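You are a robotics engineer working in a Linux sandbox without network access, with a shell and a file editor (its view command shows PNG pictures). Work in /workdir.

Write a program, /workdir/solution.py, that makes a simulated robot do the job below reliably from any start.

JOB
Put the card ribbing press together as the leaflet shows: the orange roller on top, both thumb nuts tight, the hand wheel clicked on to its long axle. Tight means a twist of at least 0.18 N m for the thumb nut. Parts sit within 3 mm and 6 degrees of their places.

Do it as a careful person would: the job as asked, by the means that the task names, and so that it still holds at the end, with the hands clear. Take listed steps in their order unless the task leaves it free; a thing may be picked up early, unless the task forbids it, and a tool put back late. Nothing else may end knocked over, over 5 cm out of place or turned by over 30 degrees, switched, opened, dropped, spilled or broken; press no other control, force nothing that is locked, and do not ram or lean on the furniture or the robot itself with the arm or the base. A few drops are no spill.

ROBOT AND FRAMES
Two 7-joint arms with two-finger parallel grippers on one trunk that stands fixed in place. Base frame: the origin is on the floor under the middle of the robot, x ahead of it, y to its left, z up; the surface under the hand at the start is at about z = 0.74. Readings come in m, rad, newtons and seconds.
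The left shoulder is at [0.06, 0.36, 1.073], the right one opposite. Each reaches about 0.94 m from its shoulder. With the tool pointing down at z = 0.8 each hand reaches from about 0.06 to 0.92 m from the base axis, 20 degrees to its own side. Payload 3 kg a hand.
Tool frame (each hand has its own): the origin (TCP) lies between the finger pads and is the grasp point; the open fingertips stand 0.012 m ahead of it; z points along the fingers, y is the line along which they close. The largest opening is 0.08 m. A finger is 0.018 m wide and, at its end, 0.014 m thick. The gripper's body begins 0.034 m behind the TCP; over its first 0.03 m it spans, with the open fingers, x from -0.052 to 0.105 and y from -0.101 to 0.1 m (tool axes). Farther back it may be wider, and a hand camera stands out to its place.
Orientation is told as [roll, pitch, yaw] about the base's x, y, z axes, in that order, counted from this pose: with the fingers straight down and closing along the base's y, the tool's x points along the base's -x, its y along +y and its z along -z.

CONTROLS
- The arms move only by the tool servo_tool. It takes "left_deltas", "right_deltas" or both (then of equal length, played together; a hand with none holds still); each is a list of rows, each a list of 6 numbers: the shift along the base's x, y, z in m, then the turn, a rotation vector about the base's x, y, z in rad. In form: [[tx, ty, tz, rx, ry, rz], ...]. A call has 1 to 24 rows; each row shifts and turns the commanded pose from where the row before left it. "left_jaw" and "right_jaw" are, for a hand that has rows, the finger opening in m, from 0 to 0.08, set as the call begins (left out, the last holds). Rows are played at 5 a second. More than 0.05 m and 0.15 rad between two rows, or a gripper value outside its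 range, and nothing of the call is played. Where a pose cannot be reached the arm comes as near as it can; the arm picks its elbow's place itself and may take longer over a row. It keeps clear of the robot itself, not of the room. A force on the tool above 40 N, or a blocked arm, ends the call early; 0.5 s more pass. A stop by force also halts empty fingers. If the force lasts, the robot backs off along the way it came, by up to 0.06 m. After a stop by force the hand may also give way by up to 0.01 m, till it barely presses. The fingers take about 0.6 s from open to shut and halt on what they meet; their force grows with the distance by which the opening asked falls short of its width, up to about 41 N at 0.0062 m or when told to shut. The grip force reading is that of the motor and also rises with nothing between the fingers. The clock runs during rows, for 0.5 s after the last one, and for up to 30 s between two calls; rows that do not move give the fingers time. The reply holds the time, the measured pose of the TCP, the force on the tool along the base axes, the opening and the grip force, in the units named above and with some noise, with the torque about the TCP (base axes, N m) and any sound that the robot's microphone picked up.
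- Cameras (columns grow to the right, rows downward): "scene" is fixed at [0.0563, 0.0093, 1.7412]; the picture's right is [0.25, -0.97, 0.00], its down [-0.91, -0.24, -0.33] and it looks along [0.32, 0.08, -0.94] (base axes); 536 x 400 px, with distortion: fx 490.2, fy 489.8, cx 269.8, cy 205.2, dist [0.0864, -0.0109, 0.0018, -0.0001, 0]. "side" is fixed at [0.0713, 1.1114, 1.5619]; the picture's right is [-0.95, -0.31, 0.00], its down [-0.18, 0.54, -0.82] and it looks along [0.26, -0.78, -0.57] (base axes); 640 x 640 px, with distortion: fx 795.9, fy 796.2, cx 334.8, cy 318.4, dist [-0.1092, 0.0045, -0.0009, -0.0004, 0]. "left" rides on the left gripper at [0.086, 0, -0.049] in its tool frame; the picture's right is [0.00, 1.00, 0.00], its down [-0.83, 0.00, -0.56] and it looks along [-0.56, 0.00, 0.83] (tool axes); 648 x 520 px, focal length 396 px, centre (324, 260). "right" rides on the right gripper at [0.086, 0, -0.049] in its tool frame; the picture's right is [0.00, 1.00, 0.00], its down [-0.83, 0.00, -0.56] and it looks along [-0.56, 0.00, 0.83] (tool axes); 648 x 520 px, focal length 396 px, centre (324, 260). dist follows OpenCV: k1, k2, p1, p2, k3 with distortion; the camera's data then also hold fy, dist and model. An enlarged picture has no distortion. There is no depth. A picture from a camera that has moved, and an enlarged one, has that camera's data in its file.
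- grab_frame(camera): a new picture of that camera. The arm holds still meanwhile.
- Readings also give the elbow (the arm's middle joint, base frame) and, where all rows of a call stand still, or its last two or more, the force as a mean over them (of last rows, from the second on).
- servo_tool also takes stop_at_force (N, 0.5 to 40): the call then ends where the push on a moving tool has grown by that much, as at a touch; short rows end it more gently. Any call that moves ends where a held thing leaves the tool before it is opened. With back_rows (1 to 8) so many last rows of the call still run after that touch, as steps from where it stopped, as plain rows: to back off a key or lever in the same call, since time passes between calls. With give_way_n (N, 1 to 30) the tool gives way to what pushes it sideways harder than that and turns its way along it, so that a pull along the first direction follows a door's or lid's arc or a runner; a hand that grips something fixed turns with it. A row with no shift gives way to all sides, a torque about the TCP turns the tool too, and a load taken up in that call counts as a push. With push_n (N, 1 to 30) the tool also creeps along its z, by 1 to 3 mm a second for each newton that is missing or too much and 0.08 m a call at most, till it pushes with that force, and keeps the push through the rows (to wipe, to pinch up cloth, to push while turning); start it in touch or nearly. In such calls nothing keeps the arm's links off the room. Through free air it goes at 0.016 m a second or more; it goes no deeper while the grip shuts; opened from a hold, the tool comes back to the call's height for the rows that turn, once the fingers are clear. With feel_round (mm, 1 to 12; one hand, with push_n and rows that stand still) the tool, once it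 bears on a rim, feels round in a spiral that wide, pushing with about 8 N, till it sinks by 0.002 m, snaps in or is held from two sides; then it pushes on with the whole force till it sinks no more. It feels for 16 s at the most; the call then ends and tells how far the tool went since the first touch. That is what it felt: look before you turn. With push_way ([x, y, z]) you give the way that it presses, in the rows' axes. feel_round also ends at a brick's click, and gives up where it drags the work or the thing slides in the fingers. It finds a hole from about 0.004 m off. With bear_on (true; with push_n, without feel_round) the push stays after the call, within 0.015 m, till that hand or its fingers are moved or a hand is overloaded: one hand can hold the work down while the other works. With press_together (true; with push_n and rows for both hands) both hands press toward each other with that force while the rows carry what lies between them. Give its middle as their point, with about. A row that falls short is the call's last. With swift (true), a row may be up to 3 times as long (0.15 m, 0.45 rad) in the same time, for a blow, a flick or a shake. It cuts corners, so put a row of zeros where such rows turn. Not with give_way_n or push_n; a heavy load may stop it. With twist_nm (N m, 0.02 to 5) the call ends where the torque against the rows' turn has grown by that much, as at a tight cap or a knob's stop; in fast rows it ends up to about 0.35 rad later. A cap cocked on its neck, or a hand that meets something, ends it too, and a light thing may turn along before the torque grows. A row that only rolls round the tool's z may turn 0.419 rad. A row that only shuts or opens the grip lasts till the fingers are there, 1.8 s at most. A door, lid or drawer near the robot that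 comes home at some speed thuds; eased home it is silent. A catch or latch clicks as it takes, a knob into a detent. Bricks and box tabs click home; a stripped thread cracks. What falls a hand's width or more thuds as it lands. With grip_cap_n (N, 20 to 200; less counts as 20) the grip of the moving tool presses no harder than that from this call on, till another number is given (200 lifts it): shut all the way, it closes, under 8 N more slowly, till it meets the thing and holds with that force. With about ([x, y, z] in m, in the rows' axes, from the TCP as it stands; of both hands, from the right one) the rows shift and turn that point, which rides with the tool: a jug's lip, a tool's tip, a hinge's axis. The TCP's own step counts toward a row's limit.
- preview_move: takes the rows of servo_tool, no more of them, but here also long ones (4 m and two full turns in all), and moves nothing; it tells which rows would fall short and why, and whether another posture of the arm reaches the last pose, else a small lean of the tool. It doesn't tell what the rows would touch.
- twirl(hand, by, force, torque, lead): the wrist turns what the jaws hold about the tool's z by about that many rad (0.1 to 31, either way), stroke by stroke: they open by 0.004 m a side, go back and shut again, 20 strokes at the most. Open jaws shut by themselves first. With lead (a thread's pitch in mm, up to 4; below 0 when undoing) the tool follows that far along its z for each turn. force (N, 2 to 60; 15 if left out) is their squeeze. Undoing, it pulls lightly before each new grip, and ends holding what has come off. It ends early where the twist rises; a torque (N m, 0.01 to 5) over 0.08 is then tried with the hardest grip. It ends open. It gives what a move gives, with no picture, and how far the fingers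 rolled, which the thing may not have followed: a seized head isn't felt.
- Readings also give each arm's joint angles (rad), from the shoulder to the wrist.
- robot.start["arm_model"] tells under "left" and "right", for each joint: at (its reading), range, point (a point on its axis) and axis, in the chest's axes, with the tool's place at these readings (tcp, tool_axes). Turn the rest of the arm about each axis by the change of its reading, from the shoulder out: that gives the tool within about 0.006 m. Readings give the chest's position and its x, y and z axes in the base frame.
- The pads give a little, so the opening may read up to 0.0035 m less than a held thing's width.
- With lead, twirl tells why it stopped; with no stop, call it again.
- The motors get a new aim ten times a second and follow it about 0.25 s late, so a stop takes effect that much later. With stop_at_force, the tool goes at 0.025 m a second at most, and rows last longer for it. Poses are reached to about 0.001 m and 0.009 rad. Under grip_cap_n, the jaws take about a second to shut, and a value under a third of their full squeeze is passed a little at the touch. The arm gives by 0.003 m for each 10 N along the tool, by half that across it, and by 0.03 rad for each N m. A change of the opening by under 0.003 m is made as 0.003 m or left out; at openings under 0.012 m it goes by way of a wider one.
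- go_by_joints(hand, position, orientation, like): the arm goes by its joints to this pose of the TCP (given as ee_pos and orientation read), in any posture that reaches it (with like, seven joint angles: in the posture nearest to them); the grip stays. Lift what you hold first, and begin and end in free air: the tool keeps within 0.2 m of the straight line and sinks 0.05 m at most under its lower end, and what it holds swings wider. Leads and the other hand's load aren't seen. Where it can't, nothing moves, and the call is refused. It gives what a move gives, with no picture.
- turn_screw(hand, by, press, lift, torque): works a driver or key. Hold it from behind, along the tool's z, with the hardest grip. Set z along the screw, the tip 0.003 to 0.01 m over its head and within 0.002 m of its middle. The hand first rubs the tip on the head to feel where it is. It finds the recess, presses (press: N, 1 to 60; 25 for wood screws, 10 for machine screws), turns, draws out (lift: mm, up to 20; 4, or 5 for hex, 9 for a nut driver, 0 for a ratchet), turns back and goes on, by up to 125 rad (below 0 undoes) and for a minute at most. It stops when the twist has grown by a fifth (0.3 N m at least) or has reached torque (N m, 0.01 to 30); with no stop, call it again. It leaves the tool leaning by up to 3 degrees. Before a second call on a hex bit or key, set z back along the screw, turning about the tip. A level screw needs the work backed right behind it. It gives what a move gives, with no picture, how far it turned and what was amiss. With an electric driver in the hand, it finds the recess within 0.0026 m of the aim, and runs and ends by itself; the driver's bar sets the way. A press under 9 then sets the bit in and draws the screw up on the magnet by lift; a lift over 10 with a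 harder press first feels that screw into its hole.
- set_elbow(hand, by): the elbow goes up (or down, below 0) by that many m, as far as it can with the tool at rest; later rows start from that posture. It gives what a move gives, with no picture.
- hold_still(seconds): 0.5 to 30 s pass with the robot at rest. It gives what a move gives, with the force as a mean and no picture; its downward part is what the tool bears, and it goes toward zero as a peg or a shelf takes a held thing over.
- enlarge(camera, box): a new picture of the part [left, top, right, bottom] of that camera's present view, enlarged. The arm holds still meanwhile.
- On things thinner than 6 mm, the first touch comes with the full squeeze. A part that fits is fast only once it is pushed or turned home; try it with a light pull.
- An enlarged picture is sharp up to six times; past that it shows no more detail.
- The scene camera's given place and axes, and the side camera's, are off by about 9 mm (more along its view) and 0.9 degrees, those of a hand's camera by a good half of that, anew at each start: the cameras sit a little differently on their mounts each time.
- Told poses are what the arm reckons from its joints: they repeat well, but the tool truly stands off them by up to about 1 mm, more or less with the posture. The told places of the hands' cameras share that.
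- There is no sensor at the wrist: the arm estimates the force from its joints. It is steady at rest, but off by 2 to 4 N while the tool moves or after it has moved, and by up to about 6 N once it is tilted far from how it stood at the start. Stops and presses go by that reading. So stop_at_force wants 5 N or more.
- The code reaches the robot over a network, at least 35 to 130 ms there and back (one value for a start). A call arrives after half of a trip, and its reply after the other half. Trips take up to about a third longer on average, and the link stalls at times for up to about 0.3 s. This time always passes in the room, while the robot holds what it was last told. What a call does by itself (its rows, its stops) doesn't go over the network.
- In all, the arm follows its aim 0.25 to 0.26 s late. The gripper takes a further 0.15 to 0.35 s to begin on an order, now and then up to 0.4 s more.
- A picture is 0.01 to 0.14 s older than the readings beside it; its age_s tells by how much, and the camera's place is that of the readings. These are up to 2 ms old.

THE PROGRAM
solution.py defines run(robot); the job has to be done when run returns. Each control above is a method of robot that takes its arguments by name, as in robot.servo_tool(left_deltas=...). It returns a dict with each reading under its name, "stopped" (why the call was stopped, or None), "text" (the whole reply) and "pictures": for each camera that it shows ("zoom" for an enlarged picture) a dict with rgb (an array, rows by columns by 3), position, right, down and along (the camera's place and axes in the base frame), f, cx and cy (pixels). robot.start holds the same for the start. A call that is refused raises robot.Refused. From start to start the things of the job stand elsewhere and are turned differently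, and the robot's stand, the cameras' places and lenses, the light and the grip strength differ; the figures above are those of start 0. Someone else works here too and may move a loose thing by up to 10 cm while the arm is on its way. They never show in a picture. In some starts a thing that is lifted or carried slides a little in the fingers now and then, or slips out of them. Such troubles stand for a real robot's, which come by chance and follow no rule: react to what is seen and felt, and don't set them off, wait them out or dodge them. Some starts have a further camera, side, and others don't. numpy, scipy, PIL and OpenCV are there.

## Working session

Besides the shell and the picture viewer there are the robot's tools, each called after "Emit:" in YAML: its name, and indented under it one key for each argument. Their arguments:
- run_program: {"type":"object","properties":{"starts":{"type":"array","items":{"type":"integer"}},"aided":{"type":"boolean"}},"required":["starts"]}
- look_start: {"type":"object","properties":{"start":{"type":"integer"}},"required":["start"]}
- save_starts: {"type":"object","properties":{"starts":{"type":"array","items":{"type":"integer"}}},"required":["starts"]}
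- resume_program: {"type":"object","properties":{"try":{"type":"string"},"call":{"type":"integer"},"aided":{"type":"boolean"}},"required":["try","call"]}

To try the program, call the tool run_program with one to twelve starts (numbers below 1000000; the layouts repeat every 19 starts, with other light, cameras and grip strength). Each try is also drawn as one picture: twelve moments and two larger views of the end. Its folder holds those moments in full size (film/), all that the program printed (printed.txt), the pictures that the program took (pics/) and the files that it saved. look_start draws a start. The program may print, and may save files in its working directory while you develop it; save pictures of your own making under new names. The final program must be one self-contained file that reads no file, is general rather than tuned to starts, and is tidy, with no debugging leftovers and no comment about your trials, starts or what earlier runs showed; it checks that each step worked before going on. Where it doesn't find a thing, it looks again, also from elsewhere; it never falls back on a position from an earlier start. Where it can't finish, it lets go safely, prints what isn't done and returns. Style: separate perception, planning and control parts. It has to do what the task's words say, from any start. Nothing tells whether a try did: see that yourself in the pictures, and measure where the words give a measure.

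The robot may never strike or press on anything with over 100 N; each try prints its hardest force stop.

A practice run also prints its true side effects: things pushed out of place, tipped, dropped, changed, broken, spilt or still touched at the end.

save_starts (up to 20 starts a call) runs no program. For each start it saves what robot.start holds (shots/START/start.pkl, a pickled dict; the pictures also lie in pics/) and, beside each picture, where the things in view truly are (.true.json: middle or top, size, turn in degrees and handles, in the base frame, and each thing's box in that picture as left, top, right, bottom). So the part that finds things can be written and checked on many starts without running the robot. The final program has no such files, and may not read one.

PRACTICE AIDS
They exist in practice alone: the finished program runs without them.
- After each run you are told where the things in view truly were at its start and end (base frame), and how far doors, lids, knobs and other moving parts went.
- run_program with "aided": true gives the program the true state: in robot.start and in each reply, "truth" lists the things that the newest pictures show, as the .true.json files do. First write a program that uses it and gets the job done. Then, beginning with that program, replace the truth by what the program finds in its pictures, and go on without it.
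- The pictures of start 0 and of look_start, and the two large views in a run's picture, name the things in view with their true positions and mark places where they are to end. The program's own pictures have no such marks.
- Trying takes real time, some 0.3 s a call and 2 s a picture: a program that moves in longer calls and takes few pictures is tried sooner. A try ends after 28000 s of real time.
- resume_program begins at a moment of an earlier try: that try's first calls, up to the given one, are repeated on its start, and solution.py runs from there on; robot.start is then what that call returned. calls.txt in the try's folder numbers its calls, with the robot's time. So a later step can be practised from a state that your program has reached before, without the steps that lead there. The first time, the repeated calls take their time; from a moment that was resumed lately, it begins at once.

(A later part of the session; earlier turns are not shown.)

```bash
cd /workdir; cat src/d_planning.py
```

```text
# ======================================================================================
# Planning
# ======================================================================================

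STEEPEST_TOOL = 77 * DEG
FINGER_ROOM = 5 * MM
HOVER = 0.07
STAND_OFF = 0.12
STOPOVER_COST = 2.0
AWKWARD = 3.5
WRIST_BALL = lathe([(0, -90), (45, -80), (75, -50), (90, 0)], sides=24)


class Arm:
    """The kinematics of one arm. All methods work on many poses at once."""

    EASY_POSTURE = np.array([0, 0.3, 0, 2.0, 0, 0.85, 0])

    def __init__(self, name, model, chest):
        self.name = name
        self.zero = np.array(model["at"])
        self.points = apply(chest, model["point"])
        self.axes = unit(model["axis"]) @ chest[:3, :3].T
        self.tool = chest @ pose_of(model["tcp"], Rotation.from_matrix(model["tool_axes"]).as_matrix().T)
        self.low, self.high = np.array(model["range"]).T + [[0.12], [-0.12]]
        self.low[3] = 0.7  # a straighter elbow has no reach left to give
        self.low[5] = 0.05  # a straight wrist may flip over
        self.far_shoulder = self.points[0] * (1, -1, 1)
        self.shunned = []  # poses that the arm has failed to reach

    def forward(self, joints):
        """The tool's poses, and a point on each joint's axis with the axis."""
        moved = np.tile(np.eye(4), (len(joints), 1, 1))
        points, axes = [], []
        for point, axis, by in zip(self.points, self.axes, (joints - self.zero).T):
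            points.append(moved[:, :3, :3] @ point + moved[:, :3, 3])
            axes.append(moved[:, :3, :3] @ axis)
            twist = np.zeros((4, 4))
            twist[:3, :3], twist[:3, 3] = np.cross(np.eye(3), axis), np.cross(point, axis)
            by = by[:, None, None]
            moved = moved @ (np.eye(4) + np.sin(by) * twist + (1 - np.cos(by)) * (twist @ twist))
        return moved @ self.tool, np.stack(points, axis=1), np.stack(axes, axis=1)

    def solve(self, poses):
        """Joint angles for the poses, with the elbow near the upright plane, and which poses they reach."""
        joints = np.tile(self.EASY_POSTURE, (len(poses), 1))
        wrist = poses[:, :3, 3] - 0.2 * poses[:, :3, 2] - self.points[0]
        bearing = np.arctan2(wrist[:, 1], wrist[:, 0])
        yaw = np.arctan2(-poses[:, 0, 1] - poses[:, 1, 0], poses[:, 1, 1] - poses[:, 0, 0])
        joints[:, 0] = bearing * np.sign(self.axes[0, 2])
        joints[:, 6] = (bearing - yaw) * np.sign(self.axes[6] @ self.tool[:3, 2])
        leaning = np.array([0, 0, 4, 0, 1, 0, 0]) * 1e-5
        for damping in np.geomspace(0.03, 1e-4, 14):
            tools, points, axes = self.forward(joints)
            slopes = np.concatenate([np.cross(axes, tools[:, None, :3, 3] - points), 0.3 * axes], axis=2)
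            errors = np.c_[poses[:, :3, 3] - tools[:, :3, 3],
                           0.15 * np.cross(tools[:, :3, :3], poses[:, :3, :3], axis=1).sum(axis=2)]
            steps = np.linalg.solve(slopes @ slopes.transpose(0, 2, 1) + np.diag(leaning + damping),
                                    slopes @ errors[..., None] - (leaning * joints)[..., None])[..., 0]
            joints += steps / np.maximum(np.abs(steps).max(axis=1, keepdims=True) / 0.5, 1)
        middle = (self.low[6] + self.high[6]) / 2
        joints[:, 6] = (joints[:, 6] - middle + np.pi) % (2 * np.pi) + middle - np.pi
        return joints, np.linalg.norm(errors, axis=1) < 1.5 * MM

    def strain(self, poses, terrain):
        """How awkward each pose is for the arm: nothing when easy, infinite when out of reach."""
        joints, reached = self.solve(poses)
        spare = np.minimum(joints - self.low, self.high - joints)
        cost = np.sum(np.clip(1 - spare / 0.4, 0, 1) ** 2, axis=1) + 0.3 * joints[:, 2] ** 2 + 0.1 * joints[:, 4] ** 2
        wrists = np.tile(np.eye(4), (len(poses), 1, 1))
        wrists[:, :3, 3] = self.forward(joints)[1][:, 5]
        elbow_room = np.linalg.norm([wrists[:, :3, 3], poses[:, :3, 3] - 0.21 * poses[:, :3, 2]] - self.far_shoulder,
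                                    axis=2).min(axis=0) - 0.255
        cost += np.clip(1 - elbow_room / 0.055, 0, 1)
        for shunned in self.shunned:
            cost += 4 * (np.linalg.norm((poses - shunned)[:, :3] * (0.1, 0.1, 0.1, 1), axis=(1, 2)) < 0.09)
        reached &= (spare.min(axis=1) > 0) & (elbow_room > 0) & (terrain.headroom(WRIST_BALL, wrists, 9 * MM) > 0)
        return np.where(reached, cost + 0.02 * joints[:, 6] ** 2, np.inf)

    def spine(self, pose):
        """Points along the middle of the arm, from the elbow to the flange."""
        points = self.forward(self.solve(pose[None])[0])[1][0]
        corners = [points[3], points[5], apply(pose, (0, 0, -0.24)), apply(pose, (0, 0, -0.13))]
        return np.vstack([np.linspace(a, b, 8) for a, b in zip(corners, corners[1:])])


class Terrain:
    """How high things stand over each spot of the table."""

    CELL = 1.5 * MM
    COARSE_CELL = 10 * CELL
    CORNER = np.array([0.0, -0.9])

    def __init__(self, scene, without=()):
        self.floor = scene.floor
        unexplored = scene.floor + 0.04
        self.heights = np.full((800, 1200), unexplored, np.float32)
        rim = box((-200, 200), (-455, 455), (0,))
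        self._paint(apply(scene.board, rim), scene.floor - BOARD_THICKNESS)
        for part in scene.parts:
            self._paint(part.position + lathe([(part.kind.shape.radius / MM + 50, 0)]), scene.floor - BOARD_THICKNESS)
        solids = [apply(thing.pose, solid.corners) for thing in scene.fixtures + scene.parts
                  if thing not in without for solid in thing.kind.shape.solids]
        for corners in sorted(solids, key=lambda corners: corners[:, 2].max()):
            self._paint(corners, corners[:, 2].max())
        self._grown = {}

    def _paint(self, corners, height):
        cells = np.round(((corners[:, :2] - self.CORNER) / self.CELL - 0.5)[:, ::-1] * 16).astype(np.int32)
        cv2.fillConvexPoly(self.heights, cv2.convexHull(cells), float(height), shift=4)

    def headroom(self, points, poses, berth=CELL):
        """For each pose, how far the points stay above all that lies within the berth of them."""
        size = 2 * round(berth / self.CELL) + 1
        if size not in self._grown:
            self._grown[size] = cv2.dilate(self.heights, cv2.getStructuringElement(cv2.MORPH_ELLIPSE, (size, size)))
        heights, room = self._grown[size], [np.zeros(0)]
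        for start in range(0, len(poses), 100):
            some = np.float32(poses[start:start + 100])
            x, y, z = (some[:, :3, :3] @ np.float32(points.T) + some[:, :3, 3:]).transpose(1, 0, 2)
            i, j = (np.clip((a - corner) / self.CELL, 0, count - 1).astype(int)
                    for a, corner, count in zip((x, y), self.CORNER, heights.shape))
            room.append((z - heights[i, j]).min(axis=1))
        return np.concatenate(room)

    def open_space(self):
        """Three coarse maps: how far it is to anything but bare board, to a tall thing, and to the board's edge."""
        above = self.heights - self.floor
        return [cv2.distanceTransform(np.uint8(~mask), cv2.DIST_L2, 5)[::10, ::10] * self.CELL
                for mask in (np.abs(above) > MM, above > 0.045, above < -MM)]


# ---------- Choosing a hand and a grip

@dataclass(eq=False)
class Grip:
    hold: Hold
    tool: np.ndarray  # in the part's axes
    cost: float = 0.0

    @property
    def opening(self):
        return self.hold.width * MM + 2 * FINGER_ROOM


@dataclass
class Transfer:
    """A part's way from one pose to another in one grip."""
    cost: float
    arm: Arm = None
    part: Thing = None
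    grip: Grip = None
    source: np.ndarray = None
    target: np.ndarray = None
    seat: Seat = None  # None if the part is only put down, to be taken anew
    slide: float = 0.0
    onward: "Transfer" = None  # how the other hand takes the part over at the target, if it does


def cheapest(transfers):
    return min(transfers, key=lambda transfer: transfer.cost, default=Transfer(np.inf))


def meets_hand(points, tool, opening, margin):
    """Whether any of the points lies within the margin of the hand."""
    points, boxes = apply(inverse(tool), points)[:, None], hand_boxes(opening)
    return np.all((points > boxes[:, 0] - margin) & (points < boxes[:, 1] + margin), axis=2).any()


@lru_cache(maxsize=None)
def grips_of(kind, holds=None):
    """Every grip in which the hand does not run into the part itself."""
    grips = []
    depths = ((PAD_MIDDLE, 0.0), (PAD_MIDDLE + 4 * MM, 0.9))
    for hold, side, lean, (depth, cost) in itertools.product(holds or kind.holds, (1, -1), range(0, 360, 15), depths):
        y = side * np.array(hold.axis, float)
        z = turn(*(lean * DEG * y))[:3, 2]
        grip = Grip(hold, pose_of(np.multiply(hold.point, MM) - depth * z, np.c_[np.cross(y, z), y, z]),
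                    hold.cost + cost)
        if not meets_hand(kind.cloud, grip.tool, (hold.width + 4) * MM, 0.3 * MM):
            grips.append(grip)
    return grips


def grip_costs(arms, terrain, poses, grips, berths=((1.5 * MM, np.inf), (4.5 * MM, 0.6), (9 * MM, 0.2))):
    """What it costs to hold a part: a table by arm, pose of the part and grip."""
    tools = np.array(poses)[:, None] @ np.array([grip.tool for grip in grips])
    lean, slant = np.arccos(np.clip(-tools[..., 2, 2], -1, 1)), np.abs(tools[..., 2, 1])
    costs = np.where((lean < STEEPEST_TOOL) & (slant < 0.55), 1.5 * lean ** 2 + 3 * slant ** 2, np.inf)
    openings = np.array([grip.opening for grip in grips])
    for opening in set(openings):
        for berth, cost in berths:
            which = np.isfinite(costs) & (openings == opening)
            costs[which] += np.where(terrain.headroom(hand_points(opening), tools[which], berth) < MM, cost, 0)
    costs = np.array([costs] * len(arms))
    for (arm, table), height in itertools.product(zip(arms, costs), (0, HOVER)):
        which = np.isfinite(table)
        table[which] += arm.strain(raised(tools[which], height), terrain) / 2
    return costs


def fit_for_seating(kind, grip):
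    """The wheel needs a hand that leans away from the press; a nut, an upright hand."""
    if kind is WHEEL:
        return -0.75 < grip.tool[2, 2] < -0.2 and grip.tool[2, 0] > 0
    return grip.hold.for_seating and (kind is not NUT or grip.tool[2, 2] < -0.99)


def seat_costs(arms, terrain, frame, seats):
    """Where a part may be let go, as (pose, seat, slide), and the table of costs for these."""
    grips = grips_of(seats[0].kind)
    targets = [(raised(like, slide * MM), seat, slide * MM)
               for seat in seats for slide in seat.slides for like in seat.kind.likes(frame @ seat.pose)]
    costs = grip_costs(arms, terrain, [pose for pose, _, _ in targets], grips)
    costs += [[3 * slide / seat.depth] for _, seat, slide in targets]
    return targets, costs + [0 if fit_for_seating(seats[0].kind, grip) else np.inf for grip in grips]


def pick_costs(arms, terrain, part):
    sources, grips = part.kind.likes(part.pose), grips_of(part.kind)
    return sources, grip_costs(arms, terrain, sources, grips) + [grip.cost for grip in grips]


def best_transfer(arms, terrain, part, targets, leaving):
    """The best way to bring the part to one of the targets, given the costs of leaving it there."""
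    sources, taking = pick_costs(arms, terrain, part)
    total = taking.min(axis=1) + leaving.min(axis=1, initial=np.inf)
    a, g = np.unravel_index(total.argmin(), total.shape)
    if not np.isfinite(total[a, g]):
        return Transfer(np.inf)
    return Transfer(total[a, g], arms[a], part, grips_of(part.kind)[g], sources[taking[a, :, g].argmin()],
                    *targets[leaving[a, :, g].argmin()])


def free_spots(terrain, kind, count):
    """Places on the board with room for a part, roomiest and handiest for both arms first."""
    room, elbow_room, _ = terrain.open_space()
    enough = room > 0.5 * kind.shape.radius + 0.01
    places = terrain.CORNER + np.argwhere(enough) * terrain.COARSE_CELL
    merit = (np.minimum(room[enough], 0.1) + np.minimum(elbow_room[enough], 0.12)
             - 0.2 * np.linalg.norm(places - (0.5, 0), axis=1))
    spots = []
    for place in places[np.argsort(-merit)]:
        if len(spots) < count and all(np.linalg.norm(place - spot) > 0.06 for spot in spots):
            spots.append(place)
    return spots


def resting_poses(terrain, kind, rests):
    """Poses at which a part can be put down on the board with one of these sides up."""
    poses = []
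    for spot, rest in itertools.product(free_spots(terrain, kind, 8), rests):
        lying = swing(unit(rest), UP)
        height = terrain.floor - (kind.shape.corners @ lying[2, :3]).min()
        yaws = range(0, 360, 45) if abs(rest[2]) < 1 else [0] if kind.round else range(0, 180, 30)
        poses += [shift(*spot, height) @ turn(z=yaw * DEG) @ lying for yaw in yaws]
    return [pose for pose, room in zip(poses, terrain.headroom(kind.cloud, poses, 9 * MM)) if room > -MM]


def plan_stopover(arms, scene, terrain, part, seating, rests):
    """The best way to put a part down so that it can be seated after one or two new grips."""
    kind, grips = part.kind, grips_of(part.kind)
    places = resting_poses(terrain, kind, rests)
    if not places:
        return Transfer(np.inf)
    poses = [like for place in places for like in kind.likes(place)]
    holding = grip_costs(arms, terrain, poses, grips).reshape(len(arms), len(places), -1, len(grips))
    onward = seating
    for _ in range(2):
        from_here = (holding + onward[:, None, None] + [grip.cost for grip in grips]).min(axis=(0, 2, 3))
        leaving = holding + STOPOVER_COST + from_here[:, None, None]
        onward = np.minimum(seating, leaving.min(axis=(1, 2)))
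    return best_transfer(arms, terrain, part, [(pose,) for pose in poses], leaving.reshape(len(arms), -1, len(grips)))


def plan_setting_aside(arms, scene, part):
    """The best way to move a part to where it is easy to take later."""
    anyhow = np.zeros((len(arms), len(grips_of(part.kind))))
    return plan_stopover(arms, scene, Terrain(scene, [part]), part, anyhow, part.kind.rests[:1])


def can_place(arm, scene, grip, pose):
    return np.isfinite(grip_costs([arm], Terrain(scene), [pose], [grip], berths=((0, np.inf),))).all()


def plan_putting_down(arm, scene, kind, grip, tool):
    """Where on the board to lay a part that the tool holds in this grip: flat if it can be, else as it hangs."""
    terrain, hanging = Terrain(scene), tool @ inverse(grip.tool)
    for rests in (kind.rests[:1], kind.rests, [-grip.tool[:3, 2]]):
        poses = [like for place in resting_poses(terrain, kind, rests) for like in kind.likes(place)]
        costs = grip_costs([arm], terrain, raised(np.array(poses), 3 * MM), [grip]).ravel() if poses else []
        if np.isfinite(costs).any():
            return poses[np.argmin(costs)]
    return raised(hanging, -terrain.headroom(kind.cloud, [hanging])[0])


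def taking_cost(arms, scene, part, without=()):
    return pick_costs(arms, Terrain(scene, [part, *without]), part)[1].min()


def hovering_costs(arm, terrain, tools):
    """What it costs to have the hand at each of these poses in free air, and to draw it back from there."""
    costs = np.where(terrain.headroom(hand_points(WIDEST_OPENING)[::7], tools, 0.03) > 0.02, 0, np.inf)
    for back in (0, STAND_OFF):
        which = np.isfinite(costs)
        costs[which] += arm.strain(tools[which] @ shift(z=-back), terrain) / 2
    return costs


def plan_handover(arms, scene, part):
    """The best way to turn over a part that lies upside down: one hand passes it to the other, which faces it."""
    kind, terrain = part.kind, Terrain(scene, [part])
    sources, taking = pick_costs(arms, terrain, part)
    a, s, g = np.unravel_index(taking.argmin(), taking.shape)
    grip, plans = grips_of(kind)[g], []
    tools = np.array([shift(*spot, scene.floor + height) @ turn(z=yaw * DEG) @ turn(x=np.pi / 2) @ turn(z=roll * DEG)
                      for spot in free_spots(terrain, kind, 8) for height in (0.12, 0.17, 0.23)
                      for yaw in (-30, 0, 30, 150, 180, 210) for roll in range(0, 360, 30)])
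    giving = taking[a, s, g] + hovering_costs(arms[a], terrain, tools) + 10 * (tools[:, 2, 3] - scene.floor)
    meetings, giving = tools[np.isfinite(giving)] @ inverse(grip.tool), giving[np.isfinite(giving)]
    for like, second in itertools.product(kind.likes(np.eye(4)), grips_of(kind) if len(meetings) else ()):
        tool = like @ second.tool
        if (second.hold.for_seating and tool[:3, 2] @ kind.rests[0] < -0.99 and tool[:3, 2] @ grip.tool[:3, 2] < -0.85
                and not meets_hand(apply(tool, hand_points(second.hold.width * MM)), grip.tool, grip.hold.width * MM, 2.5 * MM)):
            costs = giving + second.cost + hovering_costs(arms[1 - a], terrain, meetings @ tool)
            meeting = meetings[costs.argmin()]
            plans.append(Transfer(costs.min(), arms[a], part, grip, sources[s], meeting,
                                  onward=Transfer(0, arms[1 - a], part, second, meeting @ like)))
    return cheapest(plans)


def plan_transfer(arms, scene, parts, seats, extra_costs=np.zeros((1, 1))):
    """The next move toward filling one of the seats with one of the parts.

    What lies on a part is set aside first. A part goes straight to its seat if that is easy, else by a stopover
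    or by the other hand. Failing that, a neighbour makes room.
    """
    best = cheapest(plan_setting_aside(arms, scene, other) for part in parts for other in scene.lying_on(part))
    if np.isfinite(best.cost):
        return best
    targets, seating = seat_costs(arms, Terrain(scene, parts), scene.frame.pose, seats)
    seating = seating + extra_costs[:, None]
    terrains = {part: Terrain(scene, [part]) for part in parts}
    best = cheapest(best_transfer(arms, terrains[part], part, targets, seating) for part in parts)
    sides = seats[0].kind.rests
    for rests, bearable in ((sides[:1], AWKWARD), (sides, 100)):
        if best.cost > bearable:
            best = cheapest([best] + [plan_stopover(arms, scene, terrains[part], part, seating.min(axis=1), rests)
                                      for part in parts])
    if not np.isfinite(best.cost):
        best = cheapest(plan_handover(arms, scene, part) for part in parts)
    if np.isfinite(best.cost):
        return best
    return cheapest(plan_setting_aside(arms, scene, other) for part in parts for other in scene.loose()
                    if other.is_near(part, 0.12)
                    and taking_cost(arms, scene, part, [other]) < taking_cost(arms, scene, part) - 1)


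def pressing_grips(part):
    """Ways to set the fingertips on top of a part as it lies; they straddle one that could roll."""
    points = apply(part.pose, part.kind.cloud)
    top = points[np.linalg.norm(points[:, :2] - part.position[:2], axis=1) < 0.012, 2].max()
    tip = inverse(part.pose) @ shift(*part.position[:2], top)
    hold = Hold(tuple(tip[:3, 3] / MM), tuple(tip[:3, 1]), 0)
    tools = [tip @ turn(z=yaw * DEG) @ turn(y=lean * DEG) @ POINTING_DOWN @ shift(z=-FINGERTIP)
             for yaw in range(0, 360, 15) for lean in (0, 15, -15, 30, -30)]
    return [Grip(hold, tool) for tool in tools if not part.kind.round or abs(tool[2, 1]) < 0.3]


def plan_dragging(arms, scene, wanted):
    """The best way to draw a part that no grip can take, or its neighbour, to where it can be taken."""
    plans = []
    for part in [wanted] + [part for part in scene.loose() if part.is_near(wanted, 0.02)]:
        terrain, grips = Terrain(scene, [part]), pressing_grips(part)
        for length, bearing in itertools.product((0.02, 0.04, 0.07), range(0, 360, 30)):
            way = length * turn(z=bearing * DEG)[:3, 0]
            poses = [shift(*share * way) @ part.pose for share in (0, 0.35, 0.7, 1, 1.3)]
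            if (terrain.headroom(part.kind.cloud, poses[1:]).min() < -4 * MM
                    or not scene.on_table(apply(poses[-1], part.kind.cloud)).all()):
                continue
            costs = grip_costs(arms, terrain, poses[:-1], grips).mean(axis=1)
            a, g = np.unravel_index(costs.argmin(), costs.shape)
            if np.isfinite(costs[a, g]):
                later, moved = copy.copy(scene), Thing(part.kind, poses[-2])
                later.parts = [moved if other is part else other for other in scene.parts]
                if part is wanted:  # if no drag frees it, one that leads away from the frame is a beginning
                    then = min(taking_cost(arms, later, moved), 20 + 1 / distance(moved.pose, scene.frame.pose))
                else:
                    then = taking_cost(arms, later, wanted)
                plans.append(Transfer(costs[a, g] + 5 * length + part.kind.round + then, arms[a], part, grips[g],
                                      part.pose, moved.pose))
    return cheapest(plans)


def parts_shut_in(arms, scene, seats):
    """The loose parts that could be taken now, but hardly once the seats are filled."""
    later = scene.with_filled(seats)
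    return [part for part in scene.loose() if distance(part.pose, scene.frame.pose) < 0.24
            and part.kind is not seats[0].kind
            and taking_cost(arms, later, part, scene.loose()) > max(AWKWARD, taking_cost(arms, scene, part) + 0.5)]


# ---------- Both hands at the frame, for the wheel

BRACING_HOLDS = tuple(Hold((x, 0, 4.5), (0, 1, 0), 56) for x in (-45, -25, 0))


def plan_brace(arm, scene, seat, other_arm, other_tool, least_gap=0.0):
    """How to hold the press by its top plate while the other hand pushes the wheel on to this seat."""
    grips = grips_of(PLATE, BRACING_HOLDS)
    plate = scene.frame.pose @ turn(z=np.pi * (seat.pose[0, 3] < 0)) @ PLATE_SEATS[0].pose
    costs = grip_costs([arm], Terrain(scene), [plate], grips)[0, 0]
    other_spine = other_arm.spine(other_tool)
    other_hand = cKDTree(apply(other_tool, hand_points(WIDEST_OPENING)))
    for g in np.flatnonzero(np.isfinite(costs)):
        tool = plate @ grips[g].tool
        between_arms = cdist(arm.spine(tool), other_spine).min() - 0.16
        between_hands = other_hand.query(apply(tool, hand_points(grips[g].opening)[::5]))[0].min()
        gap = min(between_arms, between_hands)
        costs[g] += grips[g].cost + (30 * max(0.09 - gap, 0) if gap > least_gap else np.inf)
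    g = costs.argmin()
    return Transfer(costs[g], arm, scene.frame, grips[g], plate)


def bracing_costs(arms, scene, seat):
    """What it costs the other arm to hold the press: a table by the arm and the grip that push the wheel on."""
    finished = scene.with_filled(PLATFORM_SEATS + PLATE_SEATS + NUT_SEATS)
    finished.parts = [finished.frame] + finished.built_in
    targets, seating = seat_costs(arms, Terrain(finished), scene.frame.pose, [seat])
    costs = np.full((len(arms), len(grips_of(WHEEL))), np.inf)
    for a, g in np.argwhere(np.isfinite(seating.min(axis=1))):
        tool = targets[seating[a, :, g].argmin()][0] @ grips_of(WHEEL)[g].tool
        costs[a, g] = plan_brace(arms[1 - a], finished, seat, arms[a], tool, least_gap=0.03).cost
    return costs


def wheel_end(arms, scene):
    """The index of the end of the frame at which the wheel is easier to push on."""
    def cost(seat):
        later = copy.copy(scene)
        later.parts = [scene.frame] + scene.built_in + scene.loose(WHEEL)
        return plan_transfer(arms, later, scene.loose(WHEEL), [seat], bracing_costs(arms, scene, seat)).cost

    return int(np.argmin([cost(seat) for seat in WHEEL_SEATS]))


# ---------- Viewpoints and paths

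def plan_lookout(arm, scene, x, y):
    """A pose for looking over the board from this far off its middle, or from as near to that as the arm gets."""
    tools = np.array([shift(max(scene.board[0, 3] + x - back, 0.36), scene.board[1, 3] + y, scene.floor + 0.47 - back / 2)
                      @ turn(y=14 * DEG - 1.5 * back) @ POINTING_DOWN for back in np.arange(0, 0.3, 0.02)])
    return tools[np.argmax(arm.strain(tools, Terrain(scene)) < 0.6)]


def plan_way_in(kind, source, grip):
    """The direction from which the open fingers come to a part: from above, unless the part itself is in the way."""
    tool, points = source @ grip.tool, apply(source, kind.cloud)
    for share in (0, 0.3, 0.6, 1):
        way = unit((1 - share) * unit(UP - tool[2, 1] * tool[:3, 1]) - share * tool[:3, 2])
        if not any(meets_hand(points, shift(*back * MM * way) @ tool, grip.opening, back * MM / 20) for back in range(5, 45, 5)):
            break
    return way


def edges_in_sight(scene, thing, tools, mount, carried):
    """For each pose of the tool, how many of the thing's edges show past what the tool carries."""
    view = View({"rgb": np.zeros((*PICTURE_SIZE[::-1], 3)), "f": FOCAL_LENGTH, "cx": PICTURE_SIZE[0] / 2,
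                 "cy": PICTURE_SIZE[1] / 2}, mount)
    counts = []
    for tool in tools:
        view.pose, view.blockers = tool @ mount, [(shape, tool @ pose) for shape, pose in carried]
        counts.append(len(visible_edges(*thing.body, view, scene.around(thing))))
    return np.array(counts)


def plan_viewpoints(arm, scene, thing, mount, carried, reach):
    """Poses of the empty tool from which its camera looks at the thing from this far, the best first."""
    tools = nudges(0, 0, 0, 0, 0, np.arange(0, 360, 40) * DEG) @ POINTING_DOWN
    tools[:, :3, 3] = thing.position - tools[:, :3, :3] @ apply(mount, (0, -0.1 * reach, reach))
    strain = arm.strain(tools, Terrain(scene))
    tools, strain = tools[np.isfinite(strain)], strain[np.isfinite(strain)]
    return list(tools[np.argsort(-edges_in_sight(scene, thing, tools, mount, carried) / (3 + strain))])


def plan_peek(arm, scene, tool, mount, carried):
    """The pose near this one from which the camera sees enough of the frame past what the tool carries."""
    sideways = unit(tool[:3, 1] * (1, 1, 0))
    tools = np.array([shift(*by * sideways + abs(by) / 2 * UP) @ tool for by in (0, 0.04, -0.04, 0.08, -0.08, 0.12, -0.12)])
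    edges = np.minimum(edges_in_sight(scene, scene.frame, tools, mount, carried), 110)
    return tools[np.argmax(edges * np.isfinite(arm.strain(tools, Terrain(scene))))]


def even_sweep(arm, start, goal):
    """Poses from the start to the goal along which the joints turn evenly."""
    ends = arm.solve(np.array([start, goal]))[0]
    count = int(max(distance(start, goal) / 0.02, np.abs(ends[1] - ends[0]).max() / 0.08)) + 2
    poses = arm.forward(np.linspace(*ends, count))[0]
    first, last = inverse(poses[0]) @ start, inverse(poses[-1]) @ goal
    return np.array([pose @ blend(first, last, share) for pose, share in zip(poses, np.linspace(0, 1, count))])


def lifted_clear(terrain, points, poses, least, clearance, climb):
    """The poses at the least heights, or as much higher as the points need to clear the board and all on it."""
    over_things = poses[:, 2, 3] - terrain.headroom(points, poses, 0.02) + 0.02
    over_board = terrain.floor + clearance - (poses[:, 2, :3] @ points.T).min(axis=1)
    steps, lifted = np.arange(len(poses)), poses.copy()
    lifted[:, 2, 3] = (np.max([least, over_things, over_board], axis=0) - climb * np.abs(steps - steps[:, None])).max(axis=1)
    return lifted


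def plan_path(arm, terrain, points, start, goal):
    """Poses that lead the empty hand up, well over all that stands in the way, and down to the goal."""
    poses = even_sweep(arm, start, goal)
    return [*lifted_clear(terrain, points, poses, np.linspace(start[2, 3], goal[2, 3], len(poses)), 0.075, 0.012), goal]


def open_routes(terrain, radius, start, goal, count):
    """Curves between two spots; first those along which a thing of this radius would fall on open board."""
    room, from_tall, from_edge = terrain.open_space()
    danger = 0.3 + sum(weight * np.clip(1 - gap / wanted, 0, 1) for gap, wanted, weight
                       in ((room, 0.03 + radius / 2, 1), (from_tall, 0.08, 1.5), (from_edge, 0.09, 2.5)))
    s = np.linspace(0, 1, count)[:, None]
    bends = np.array(list(itertools.product(either_way(0.2, 0.05), repeat=4))) * min(1.0, count / 20)
    routes = start + s * (goal - start) + 3 * s * (1 - s) * ((1 - s) * bends[:, None, :2] + s * bends[:, None, 2:])
    middles = ((routes[:, 1:] + routes[:, :-1]) / 2 - terrain.CORNER) / terrain.COARSE_CELL
    strides = np.linalg.norm(np.diff(routes, axis=1), axis=2)
    return routes[np.argsort(np.sum(strides * (sample(danger.T, middles) + 5 * strides), axis=1))]


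def plan_carry(arm, terrain, points, load, start, goal):
    """Poses that lead a hand with a part to the goal, low and over open board, where a slip does least harm."""
    poses = even_sweep(arm, start, goal)
    plain = (poses @ load.pose)[:, :2, 3]
    least = np.r_[start[2, 3], np.zeros(len(poses) - 2), goal[2, 3]]
    routes = open_routes(terrain, load.kind.shape.radius, plain[0], plain[-1], len(poses))
    for route in [*routes[[0, 3, 10, 30, 100]], plain]:
        path = np.array([shift(*aside) @ pose for aside, pose in zip(route - plain, poses)])
        path = lifted_clear(terrain, points, path, least, 0.025, 0.025)
        strain = arm.strain(path, terrain)
        if strain.max() < max(strain[0], strain[-1]) + 0.6:
            break
    return [*path, goal]
```

```bash
cd /workdir; cat src/e_control.py; sed -n 1,330p src/f_job.py
```

```text
# ======================================================================================
# Control: one hand
# ======================================================================================

STILL = [0.0] * 6
TOUCH = 8  # newtons


class Setback(Exception):
    """A step went wrong in a way that a fresh look and another attempt may put right."""


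class FellShort(Setback):
    """The arm could not get to where it was sent."""


class ShutIn(Setback):
    """A part lies where the fingers cannot get round it."""


class Link:
    """The robot's controls and its newest readings."""

    def __init__(self, robot):
        self.robot = robot
        self.reading = robot.start
        self.heard = ""  # the sounds that the microphone has picked up

    def __call__(self, control, **arguments):
        try:
            reply = getattr(self.robot, control)(**arguments)
        except self.robot.Refused as refusal:
            raise Setback(f"{control} was refused: {refusal}") from refusal
        if "left_ee_pos" in reply:
            self.reading = reply
        self.heard += reply.get("heard") or ""
        return reply


def rows_along(path, pace):
    """Rows for servo_tool that follow the poses, starting and ending gently. Full pace is 1."""
    efforts = [max(distance(a, b) / 0.045, angle(a, b) / 0.14, 1e-6) / pace for a, b in zip(path, path[1:])]
    marks = np.r_[0, np.cumsum(efforts)]
    count = int(marks[-1]) + 2
    strides = np.minimum(np.minimum(np.arange(count), np.arange(count)[::-1]) + 1, 2)
    places = np.interp(np.r_[0, np.cumsum(strides)] / strides.sum() * marks[-1], marks, np.arange(len(path)))
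    legs = np.minimum(places.astype(int), len(path) - 2)
    poses = [blend(path[leg], path[leg + 1], place - leg) for leg, place in zip(legs, places)]
    return [np.r_[b[:3, 3] - a[:3, 3], rotvec(b @ inverse(a))].tolist() for a, b in zip(poses, poses[1:])]


class Hand:
    def __init__(self, link, arm):
        self.link, self.arm, self.name = link, arm, arm.name
        self.side = np.sign(arm.points[0, 1])
        self.mount = NOMINAL_MOUNT
        self.load = None  # the part that it holds, with its pose in the tool's axes
        self.grip = None

    def read(self, name):
        return np.array(self.link.reading[f"{self.name}_{name}"])

    @property
    def pose(self):
        return pose_of(self.read("ee_pos"), Rotation.from_euler("xyz", self.read("orientation")).as_matrix()) @ POINTING_DOWN

    @property
    def opening(self):
        return float(self.read("opening"))

    @property
    def wound_up(self):
        """Whether the elbow or the wrist has rolled far out of the easy posture."""
        return np.any(np.abs(self.read("joint angles")[[2, 4]]) > (0.5, 1))

    @property
    def points(self):
        """Points on the hand and on what it holds."""
        points = hand_points(round(self.opening, 2))
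        return points if self.load is None else np.vstack([points, apply(self.load.pose, self.load.kind.cloud)])

    @property
    def carried(self):
        """The bodies that ride before the camera, in the tool's axes."""
        return [(FINGER, pose) for pose in finger_poses(self.opening)] + ([self.load.body] if self.load else [])

    @property
    def present_grip(self):
        return Grip(self.grip.hold, inverse(self.load.pose))

    def play(self, rows, jaw=None, **options):
        """Plays rows and tells why they were stopped, if they were."""
        if jaw is not None:
            options[f"{self.name}_jaw"] = float(min(jaw, WIDEST_OPENING))
        for start in range(0, len(rows), 24):
            stopped = self.link("servo_tool", **{f"{self.name}_deltas": rows[start:start + 24]}, **options)["stopped"]
            if stopped:
                return stopped
        return None

    def move(self, *path, pace=0.5, jaw=None):
        """Moves through free air and comes to rest."""
        stopped = self.play(rows_along([self.pose, *path], pace) + [STILL], jaw)
        if stopped:
            raise Setback(stopped.split(";")[0])
        if distance(self.pose, path[-1]) > 6 * MM or angle(self.pose, path[-1]) > 3 * DEG:
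            self.play(rows_along([self.pose, path[-1]], 0.3) + [STILL])
        if distance(self.pose, path[-1]) > 6 * MM:
            self.arm.shunned.append(path[-1])
            raise FellShort(f"the {self.name} hand fell short")

    def rise(self, by, pace=0.3):
        """Goes straight up, as far as the arm allows."""
        with contextlib.suppress(FellShort):
            self.move(raised(self.pose, by), pace=pace)

    def unwind(self, goal):
        """Goes to a pose in free air by the joints, into the arm's easy posture."""
        self.link("go_by_joints", hand=self.name, position=goal[:3, 3].tolist(),
                  orientation=Rotation.from_matrix((goal @ POINTING_DOWN)[:3, :3]).as_euler("xyz").tolist(),
                  like=self.arm.solve(goal[None])[0][0].tolist())

    def feel(self, *path, force=TOUCH):
        """Moves slowly till the end or a touch, and tells how far from the end it stopped."""
        self.play(rows_along([self.pose, *path], 0.11), stop_at_force=force)
        return distance(self.pose, path[-1])

    def set_jaw(self, opening):
        self.play([STILL], jaw=opening)

    def twirl(self, by, torque):
        """Screws on what is between the fingers. Tells how far they rolled till it bore the torque, if it did."""
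        reply = self.link("twirl", hand=self.name, by=by, lead=NUT_PITCH, torque=torque)
        return reply["fingers rolled"] if "torque asked for" in (reply["stopped"] or "") else np.inf

    def has(self, grip):
        """Whether the shut fingers stand as wide as this grip needs."""
        return -4.5 < self.opening / MM - grip.hold.width < 2

    def picture(self, box=None):
        if box is None:
            return self.link("grab_frame", camera=self.name)["pictures"][self.name]
        return self.link("enlarge", camera=self.name, box=[int(side) for side in box])["pictures"]["zoom"]

    def view(self, box=None):
        tool = self.pose
        return View(self.picture(box), tool @ self.mount, [(shape, tool @ pose) for shape, pose in self.carried[:2]])

    def view_of_pixels(self, pixels):
        """An enlarged view that holds these pixels of the plain one."""
        low, high = np.clip([pixels.min(axis=0), pixels.max(axis=0)], 0, PICTURE_SIZE)
        half = np.clip(np.max((high - low + 30) * 1.15 / PICTURE_SIZE), 1 / 6, 1) * PICTURE_SIZE / 2
        middle = np.clip((low + high) / 2, half, PICTURE_SIZE - half)
        return self.view(np.r_[middle - half, middle + half])

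    def view_of(self, points):
        local = apply(inverse(self.pose @ self.mount), points)
        return self.view_of_pixels(FOCAL_LENGTH * local[:, :2] / np.maximum(local[:, 2:], 0.01) + PICTURE_SIZE / 2)


# ======================================================================================
# Control: the job
# ======================================================================================

# Where the left and the right hand look over the board from: x and y from its middle.
LOOKOUTS = (((-0.04, 0.22), (-0.04, -0.22)), ((0.06, 0.38), (0.04, -0.04)), ((0.04, 0.04), (0.06, -0.38)),
            ((-0.12, 0.3), (-0.12, -0.3)))
TIGHT, FIRM = 0.19, 0.3  # newton metres: what a nut has to bear, and what it is given if the grip allows
NUT_GRIP = shift(z=NUT.holds[0].point[2] * MM + PAD_MIDDLE) @ POINTING_DOWN
WHEEL_PUSH = 30  # newtons
ATTEMPTS = 7


class Fitter:
    """Puts the press together."""

    def __init__(self, robot):
        self.link = Link(robot)
        chest = pose_of(robot.start["chest position"], Rotation.from_matrix(robot.start["chest axes"]).as_matrix().T)
        self.arms = [Arm(name, robot.start["arm_model"][name], chest) for name in HANDS]
        self.hands = {arm: Hand(self.link, arm) for arm in self.arms}
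        self.scene = None
        self.wheel_clicked = False

    def other(self, hand):
        return next(other for other in self.hands.values() if other is not hand)

    # ---------- Getting about

    def travel(self, hand, goal, jaw=None):
        terrain = Terrain(self.scene)
        if hand.load:
            hand.move(*plan_carry(hand.arm, terrain, hand.points, hand.load, hand.pose, goal), pace=0.4)
        else:
            hand.move(*plan_path(hand.arm, terrain, hand.points, hand.pose, goal), pace=1.0, jaw=jaw)

    def park(self, hand):
        goal = shift(0.27, hand.side * 0.72, 1.08) @ turn(z=hand.side) @ POINTING_DOWN
        if distance(hand.pose, goal) > 0.03:
            try:
                self.travel(hand, goal)
            except FellShort:
                hand.rise(max(goal[2, 3] - hand.pose[2, 3], 0.01), pace=0.8)
            if distance(hand.pose, goal) > 0.03 or hand.wound_up:
                hand.unwind(goal)

    # ---------- Looking

    def first_look(self):
        """Learns how the cameras sit on the hands, and where the board and the leaflet are."""
        for hand in self.hands.values():
            hand.move(raised(hand.pose, 1.15 - hand.pose[2, 3]), pace=1.0)
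        for x, y, z in ((0.4, 0.22, 1.25), (0.5, 0.26, 1.2), (0.44, 0.3, 1.28)):
            for hand in sorted(self.hands.values(), key=lambda hand: hand.side * hand.pose[1, 3]):
                hand.move(shift(x, hand.side * y, z) @ turn(y=12 * DEG) @ POINTING_DOWN, pace=1.0, jaw=WIDEST_OPENING)
            views = []
            for hand in self.hands.values():
                wide = hand.picture()
                found = fit_mount(wide, [hand.picture(box) for box in FINGER_BOXES], hand.opening)
                if found.match > 0.45:
                    hand.mount = found.pose
                    views.append(View(wide, hand.pose @ hand.mount, [(shape, hand.pose @ at) for shape, at in hand.carried]))
            board = find_board(views) if len(views) == len(HANDS) else None
            if board and board.match > 0.3:
                board = raised(board.pose, TABLE_HEIGHT + BOARD_THICKNESS - board.pose[2, 3])
                self.scene = Scene(board, find_leaflet(views, board).pose)
                return
        raise Setback("the cameras do not show the fingers and the board")

    def views_of(self, hand, thing, count):
        """Views of the thing from several sides, taken one by one as they are asked for."""
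        self.park(self.other(hand))
        for tool in plan_viewpoints(hand.arm, self.scene, thing, hand.mount, hand.carried,
                                    0.2 + thing.kind.shape.radius / 2)[:count]:
            with contextlib.suppress(FellShort):
                self.travel(hand, tool, jaw=WIDEST_OPENING)
            yield hand.view()

    def overviews(self):
        """Views by hand, taken as they are asked for: from the lookouts, then from all round the frame."""
        for places in LOOKOUTS:
            goals = {hand: plan_lookout(hand.arm, self.scene, *place) for hand, place in zip(self.hands.values(), places)}
            for hand in sorted(goals, key=lambda hand: hand.side * (hand.pose[1, 3] - goals[hand][1, 3])):
                with contextlib.suppress(FellShort):
                    self.travel(hand, goals[hand], jaw=WIDEST_OPENING)
            yield {hand: hand.view() for hand in goals}
        for hand in self.hands.values() if self.scene.frame else ():
            yield from ({hand: view} for view in self.views_of(hand, self.scene.frame, 7))

    def survey(self):
        """Finds the frame and all loose parts anew, from as many places as it takes."""
        scene = self.scene
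        found, doubtful = copy.copy(scene), []
        found.parts = [scene.frame] + scene.built_in if scene.built_in else []
        for number, views in enumerate(self.overviews()):
            if found.built_in:
                found.follow_frame(best_fit(find_frame(found, [view], 0.12) for view in views.values()))
            if number == 0:
                found.parts = [part for part in found.parts if not knocked_out(part, views.values(), found)]
            for hand, view in views.items():
                doubtful += find_parts(view, hand.view_of_pixels, found)
            if not found.missing():
                break
        found.fill_up([(1, part) for part in scene.built_in] + doubtful)
        scene.parts = found.parts
        if scene.frame is None:
            raise Setback("the frame was not found")

    def sight_frame(self, views):
        """Brings the frame's pose up to date, and tells whether the views show it."""
        return self.scene.follow_frame(find_frame(self.scene, views, 0.02))

    def sight_load(self, hand):
        """Brings up to date how the part lies in the hand, and gives the view."""
        load = hand.load
        if not hand.has(hand.grip):
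            raise Setback(f"the {load.kind.name} has slipped")
        view = hand.view()
        found = find_in_hand(load, view, hand.pose)
        if found.match < 0.35:
            raise Setback(f"the {load.kind.name} has shifted in the hand")
        load.pose = load.kind.nearest(inverse(hand.pose) @ found.pose, load.pose)
        view.blockers.append((load.kind.shape, found.pose))
        return view

    def sits(self, part, seat, views):
        """Whether one of the views shows the part in its seat. Else the part gets the pose that they show."""
        for view in views:
            if self.sight_frame([view]):
                place = self.scene.frame.pose @ seat.pose
                found = find_in_seat(part, seat, view, self.scene)
                if found.match > FAIR_MATCH and found.edges > 15:
                    if distance(found.pose, place) < 3 * MM and part.kind.turned(found.pose, place) < 5 * DEG:
                        return True
                    part.pose = found.pose
        return False

    def confirm(self, hand, part, seat):
        """Draws the hand back from a part that it has let go, and looks whether the part sits in its seat."""
        hand.rise(0.06)
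        if not self.sits(part, seat, itertools.chain([hand.view()], self.views_of(hand, part, 2))):
            raise Setback(f"the {part.kind.name} does not sit right")
        self.scene.note_seated(part, seat)

    # ---------- Taking and leaving parts

    def reach_for(self, hand, transfer):
        """Brings the open fingers round the part, unless a close look finds that it lies otherwise than planned."""
        part, grip, scene = transfer.part, transfer.grip, self.scene
        way = plan_way_in(part.kind, transfer.source, grip)

        def tool_at(height):
            return shift(*height * way) @ part.kind.nearest(part.pose, transfer.source) @ grip.tool

        self.park(self.other(hand))
        self.travel(hand, tool_at(HOVER), jaw=grip.opening)
        above = hand.view()
        for view in itertools.chain([above], self.views_of(hand, part, 1)):
            found = find_again(part, view, scene)
            if found.match > 0.45:
                break
        else:
            raise Setback(f"the {part.kind.name} is not where it was")
        part.pose = found.pose
        if distance(part.pose, transfer.source) > 6 * MM or part.kind.turned(part.pose, transfer.source) > 7 * DEG:
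            return False
        if view is not above:
            self.travel(hand, tool_at(HOVER), jaw=grip.opening)
        hand.move(tool_at(0.03))
        close = hand.view_of(apply(part.pose, part.kind.shape.corners))
        if fit_lying(part.kind, part.pose, close, scene.around(part)).match < 0.35:
            return False
        part.pose = fit(part.kind.shape, part.pose, [view, close], 2 * MM, scene.around(part),
                        (0.005, 0.005, 0.002, 0.03, 0.03, 0.1), np.eye(4)).pose
        if hand.feel(tool_at(0.022), tool_at(0)) > 2.5 * MM:
            raise Setback(f"the hand met something on its way to the {part.kind.name}")
        return True

    def reach(self, planner):
        """Brings open fingers round a part as the planner proposes, and gives the hand and the plan."""
        for _ in range(4):
            transfer = planner()
            if not np.isfinite(transfer.cost):
                raise ShutIn("there is no way to take the part")
            if self.reach_for(self.hands[transfer.arm], transfer):
                return self.hands[transfer.arm], transfer
        raise Setback(f"the {transfer.part.kind.name} could not be made out")

    def take(self, planner):
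        """Takes up a part as the planner proposes, and gives the hand and the plan."""
        hand, transfer = self.reach(planner)
        part, grip = transfer.part, transfer.grip
        way_out = part.pose[:3, 2] if part in dict(self.scene.arrivals(WHEEL_SEATS, 1)) else UP
        hand.set_jaw(0)
        if not hand.has(grip):
            hand.set_jaw(max(grip.opening, hand.opening + FINGER_ROOM))
            raise Setback(f"the fingers missed the {part.kind.name}")
        self.scene.parts.remove(part)
        hand.load, hand.grip = Thing(part.kind, inverse(grip.tool)), grip
        hand.move(shift(*0.025 * way_out) @ hand.pose, pace=0.2)
        self.sight_load(hand)
        return hand, transfer

    def let_go(self, hand, slide=0.0):
        """Opens the fingers a little and gives the part, which is back in the scene."""
        part = Thing(hand.load.kind, raised(hand.pose @ hand.load.pose, -slide))
        hand.set_jaw(max(hand.grip.opening, hand.opening + FINGER_ROOM))
        hand.load = None
        self.scene.parts.append(part)
        return part

    def put_down(self, hand, target=None):
        """Lays the part on the board: at the target if the grip allows, else wherever it does."""
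        for _ in range(3):
            if target is None:
                target = plan_putting_down(hand.arm, self.scene, hand.load.kind, hand.present_grip, hand.pose)
            self.travel(hand, raised(target, 0.03) @ inverse(hand.load.pose))
            with contextlib.suppress(Setback):
                self.sight_load(hand)
            tool = target @ inverse(hand.load.pose)
            if can_place(hand.arm, self.scene, hand.present_grip, raised(target, 3 * MM)):
                break
            target = None
        hand.feel(raised(tool, 0.02), raised(tool, -MM))
        self.let_go(hand)
        hand.rise(HOVER)

    def hand_over(self, giver, transfer):
        """Passes the part to the other hand, and gives that hand."""
        taker, grip, kind = self.other(giver), transfer.onward.grip, giver.load.kind
        waiting = transfer.onward.source @ grip.tool @ shift(z=-STAND_OFF)
        self.travel(giver, transfer.target @ transfer.grip.tool)
        self.sight_load(giver)
        self.travel(taker, waiting, jaw=grip.opening)
        tool = kind.nearest(giver.pose @ giver.load.pose, transfer.onward.source) @ grip.tool
        taker.move(tool @ shift(z=-0.035))
        if taker.feel(tool) < 2.5 * MM:
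            taker.set_jaw(0)
        if not taker.has(grip):
            taker.set_jaw(grip.opening)
            taker.move(waiting)
            raise Setback(f"the {kind.name} could not be handed over")
        giver.set_jaw(giver.grip.opening)
        giver.load, taker.load, taker.grip = None, Thing(kind, inverse(grip.tool)), grip
        giver.move(giver.pose @ shift(z=-STAND_OFF))
        self.park(giver)
        self.sight_load(taker)
        return taker

    def drag_free(self, parts):
        """Draws a part over the board under the fingertips, so that one of these can be taken."""
        plan = cheapest(plan_dragging(self.arms, self.scene, part) for part in parts)
        if np.isfinite(plan.cost):
            hand, tool = self.hands[plan.arm], plan.source @ plan.grip.tool
            self.park(self.other(hand))
            self.travel(hand, raised(tool, HOVER), jaw=plan.grip.opening)
            if hand.feel(raised(tool, -5 * MM)) < 0.012:
                pressing = raised(hand.pose, -2 * MM)
                hand.feel(pressing, plan.target @ inverse(plan.source) @ pressing, force=25)
            hand.rise(HOVER)

    def bring(self, seats, *extra_costs):
        """Gets a part for one of the seats into a hand, in a grip that can seat it."""
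        def planner():
            parts = self.scene.loose(seats[0].kind)
            if not parts:
                raise Setback(f"no {seats[0].kind.name} was found")
            return plan_transfer(self.arms, self.scene, parts, seats, *extra_costs)

        for _ in range(5):
            try:
                hand, transfer = self.take(planner)
            except ShutIn:
                self.drag_free(self.scene.loose(seats[0].kind))
                raise
            if transfer.seat:
                return hand, transfer
            if transfer.onward:
                self.put_down(self.hand_over(hand, transfer))
            else:
                self.put_down(hand, transfer.target)
        raise Setback(f"the {seats[0].kind.name} could not be turned the right way up")

    # ---------- Building parts in

    def approach(self, hand, transfer):
        """A function that gives the tool's pose for a gap between the part and the place where it is let go."""
        place = inverse(self.scene.frame.pose) @ transfer.target
        return lambda gap: self.scene.frame.pose @ shift(*gap * transfer.seat.way_out) @ place @ inverse(hand.load.pose)

    def line_up(self, hand, tool_at, gap):
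        """Brings the part to this gap from its place, by sight."""
        peek = plan_peek(hand.arm, self.scene, tool_at(gap + 0.045), hand.mount, hand.carried)
        self.travel(hand, peek)
        views = [self.sight_load(hand)]
        if not self.sight_frame(views):
            raise Setback("the frame is not where it was")
        if distance(peek, tool_at(gap + 0.045)) > 0.03:
            self.travel(hand, tool_at(gap + 0.03))
        hand.move(tool_at(gap))
        views.append(self.sight_load(hand))
        if not self.sight_frame(views):
            raise Setback("the frame is not where it was")
        if not can_place(hand.arm, self.scene, hand.present_grip, tool_at(1.5 * MM) @ hand.load.pose):
            raise Setback(f"the {hand.load.kind.name} has slid too far in the fingers")

    def lower_in(self, hand, transfer, short=2.5 * MM):
        """Lowers the part into the frame, to no more than short above the place where it is let go."""
        tool_at = self.approach(hand, transfer)
        entry = transfer.seat.depth - transfer.slide
        for _ in range(3):
            self.line_up(hand, tool_at, entry + 8 * MM)
            if hand.feel(tool_at(entry + 3 * MM), tool_at(-0.5 * MM)) < short:
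                return
            hand.move(tool_at(entry + 0.02), pace=0.2)
        raise Setback(f"the {hand.load.kind.name} does not go in")

    def build_in(self, seats):
        hand, transfer = self.bring(seats)
        self.lower_in(hand, transfer)
        self.confirm(hand, self.let_go(hand, transfer.slide), transfer.seat)

    def build_in_orange_roller(self, seats):
        """Its long axle goes to the end of the frame where the wheel can best be pushed on."""
        self.build_in([seats[wheel_end(self.arms, self.scene)]])

    def screw_on(self, seats):
        """Runs a nut down its stud till it is tight."""
```

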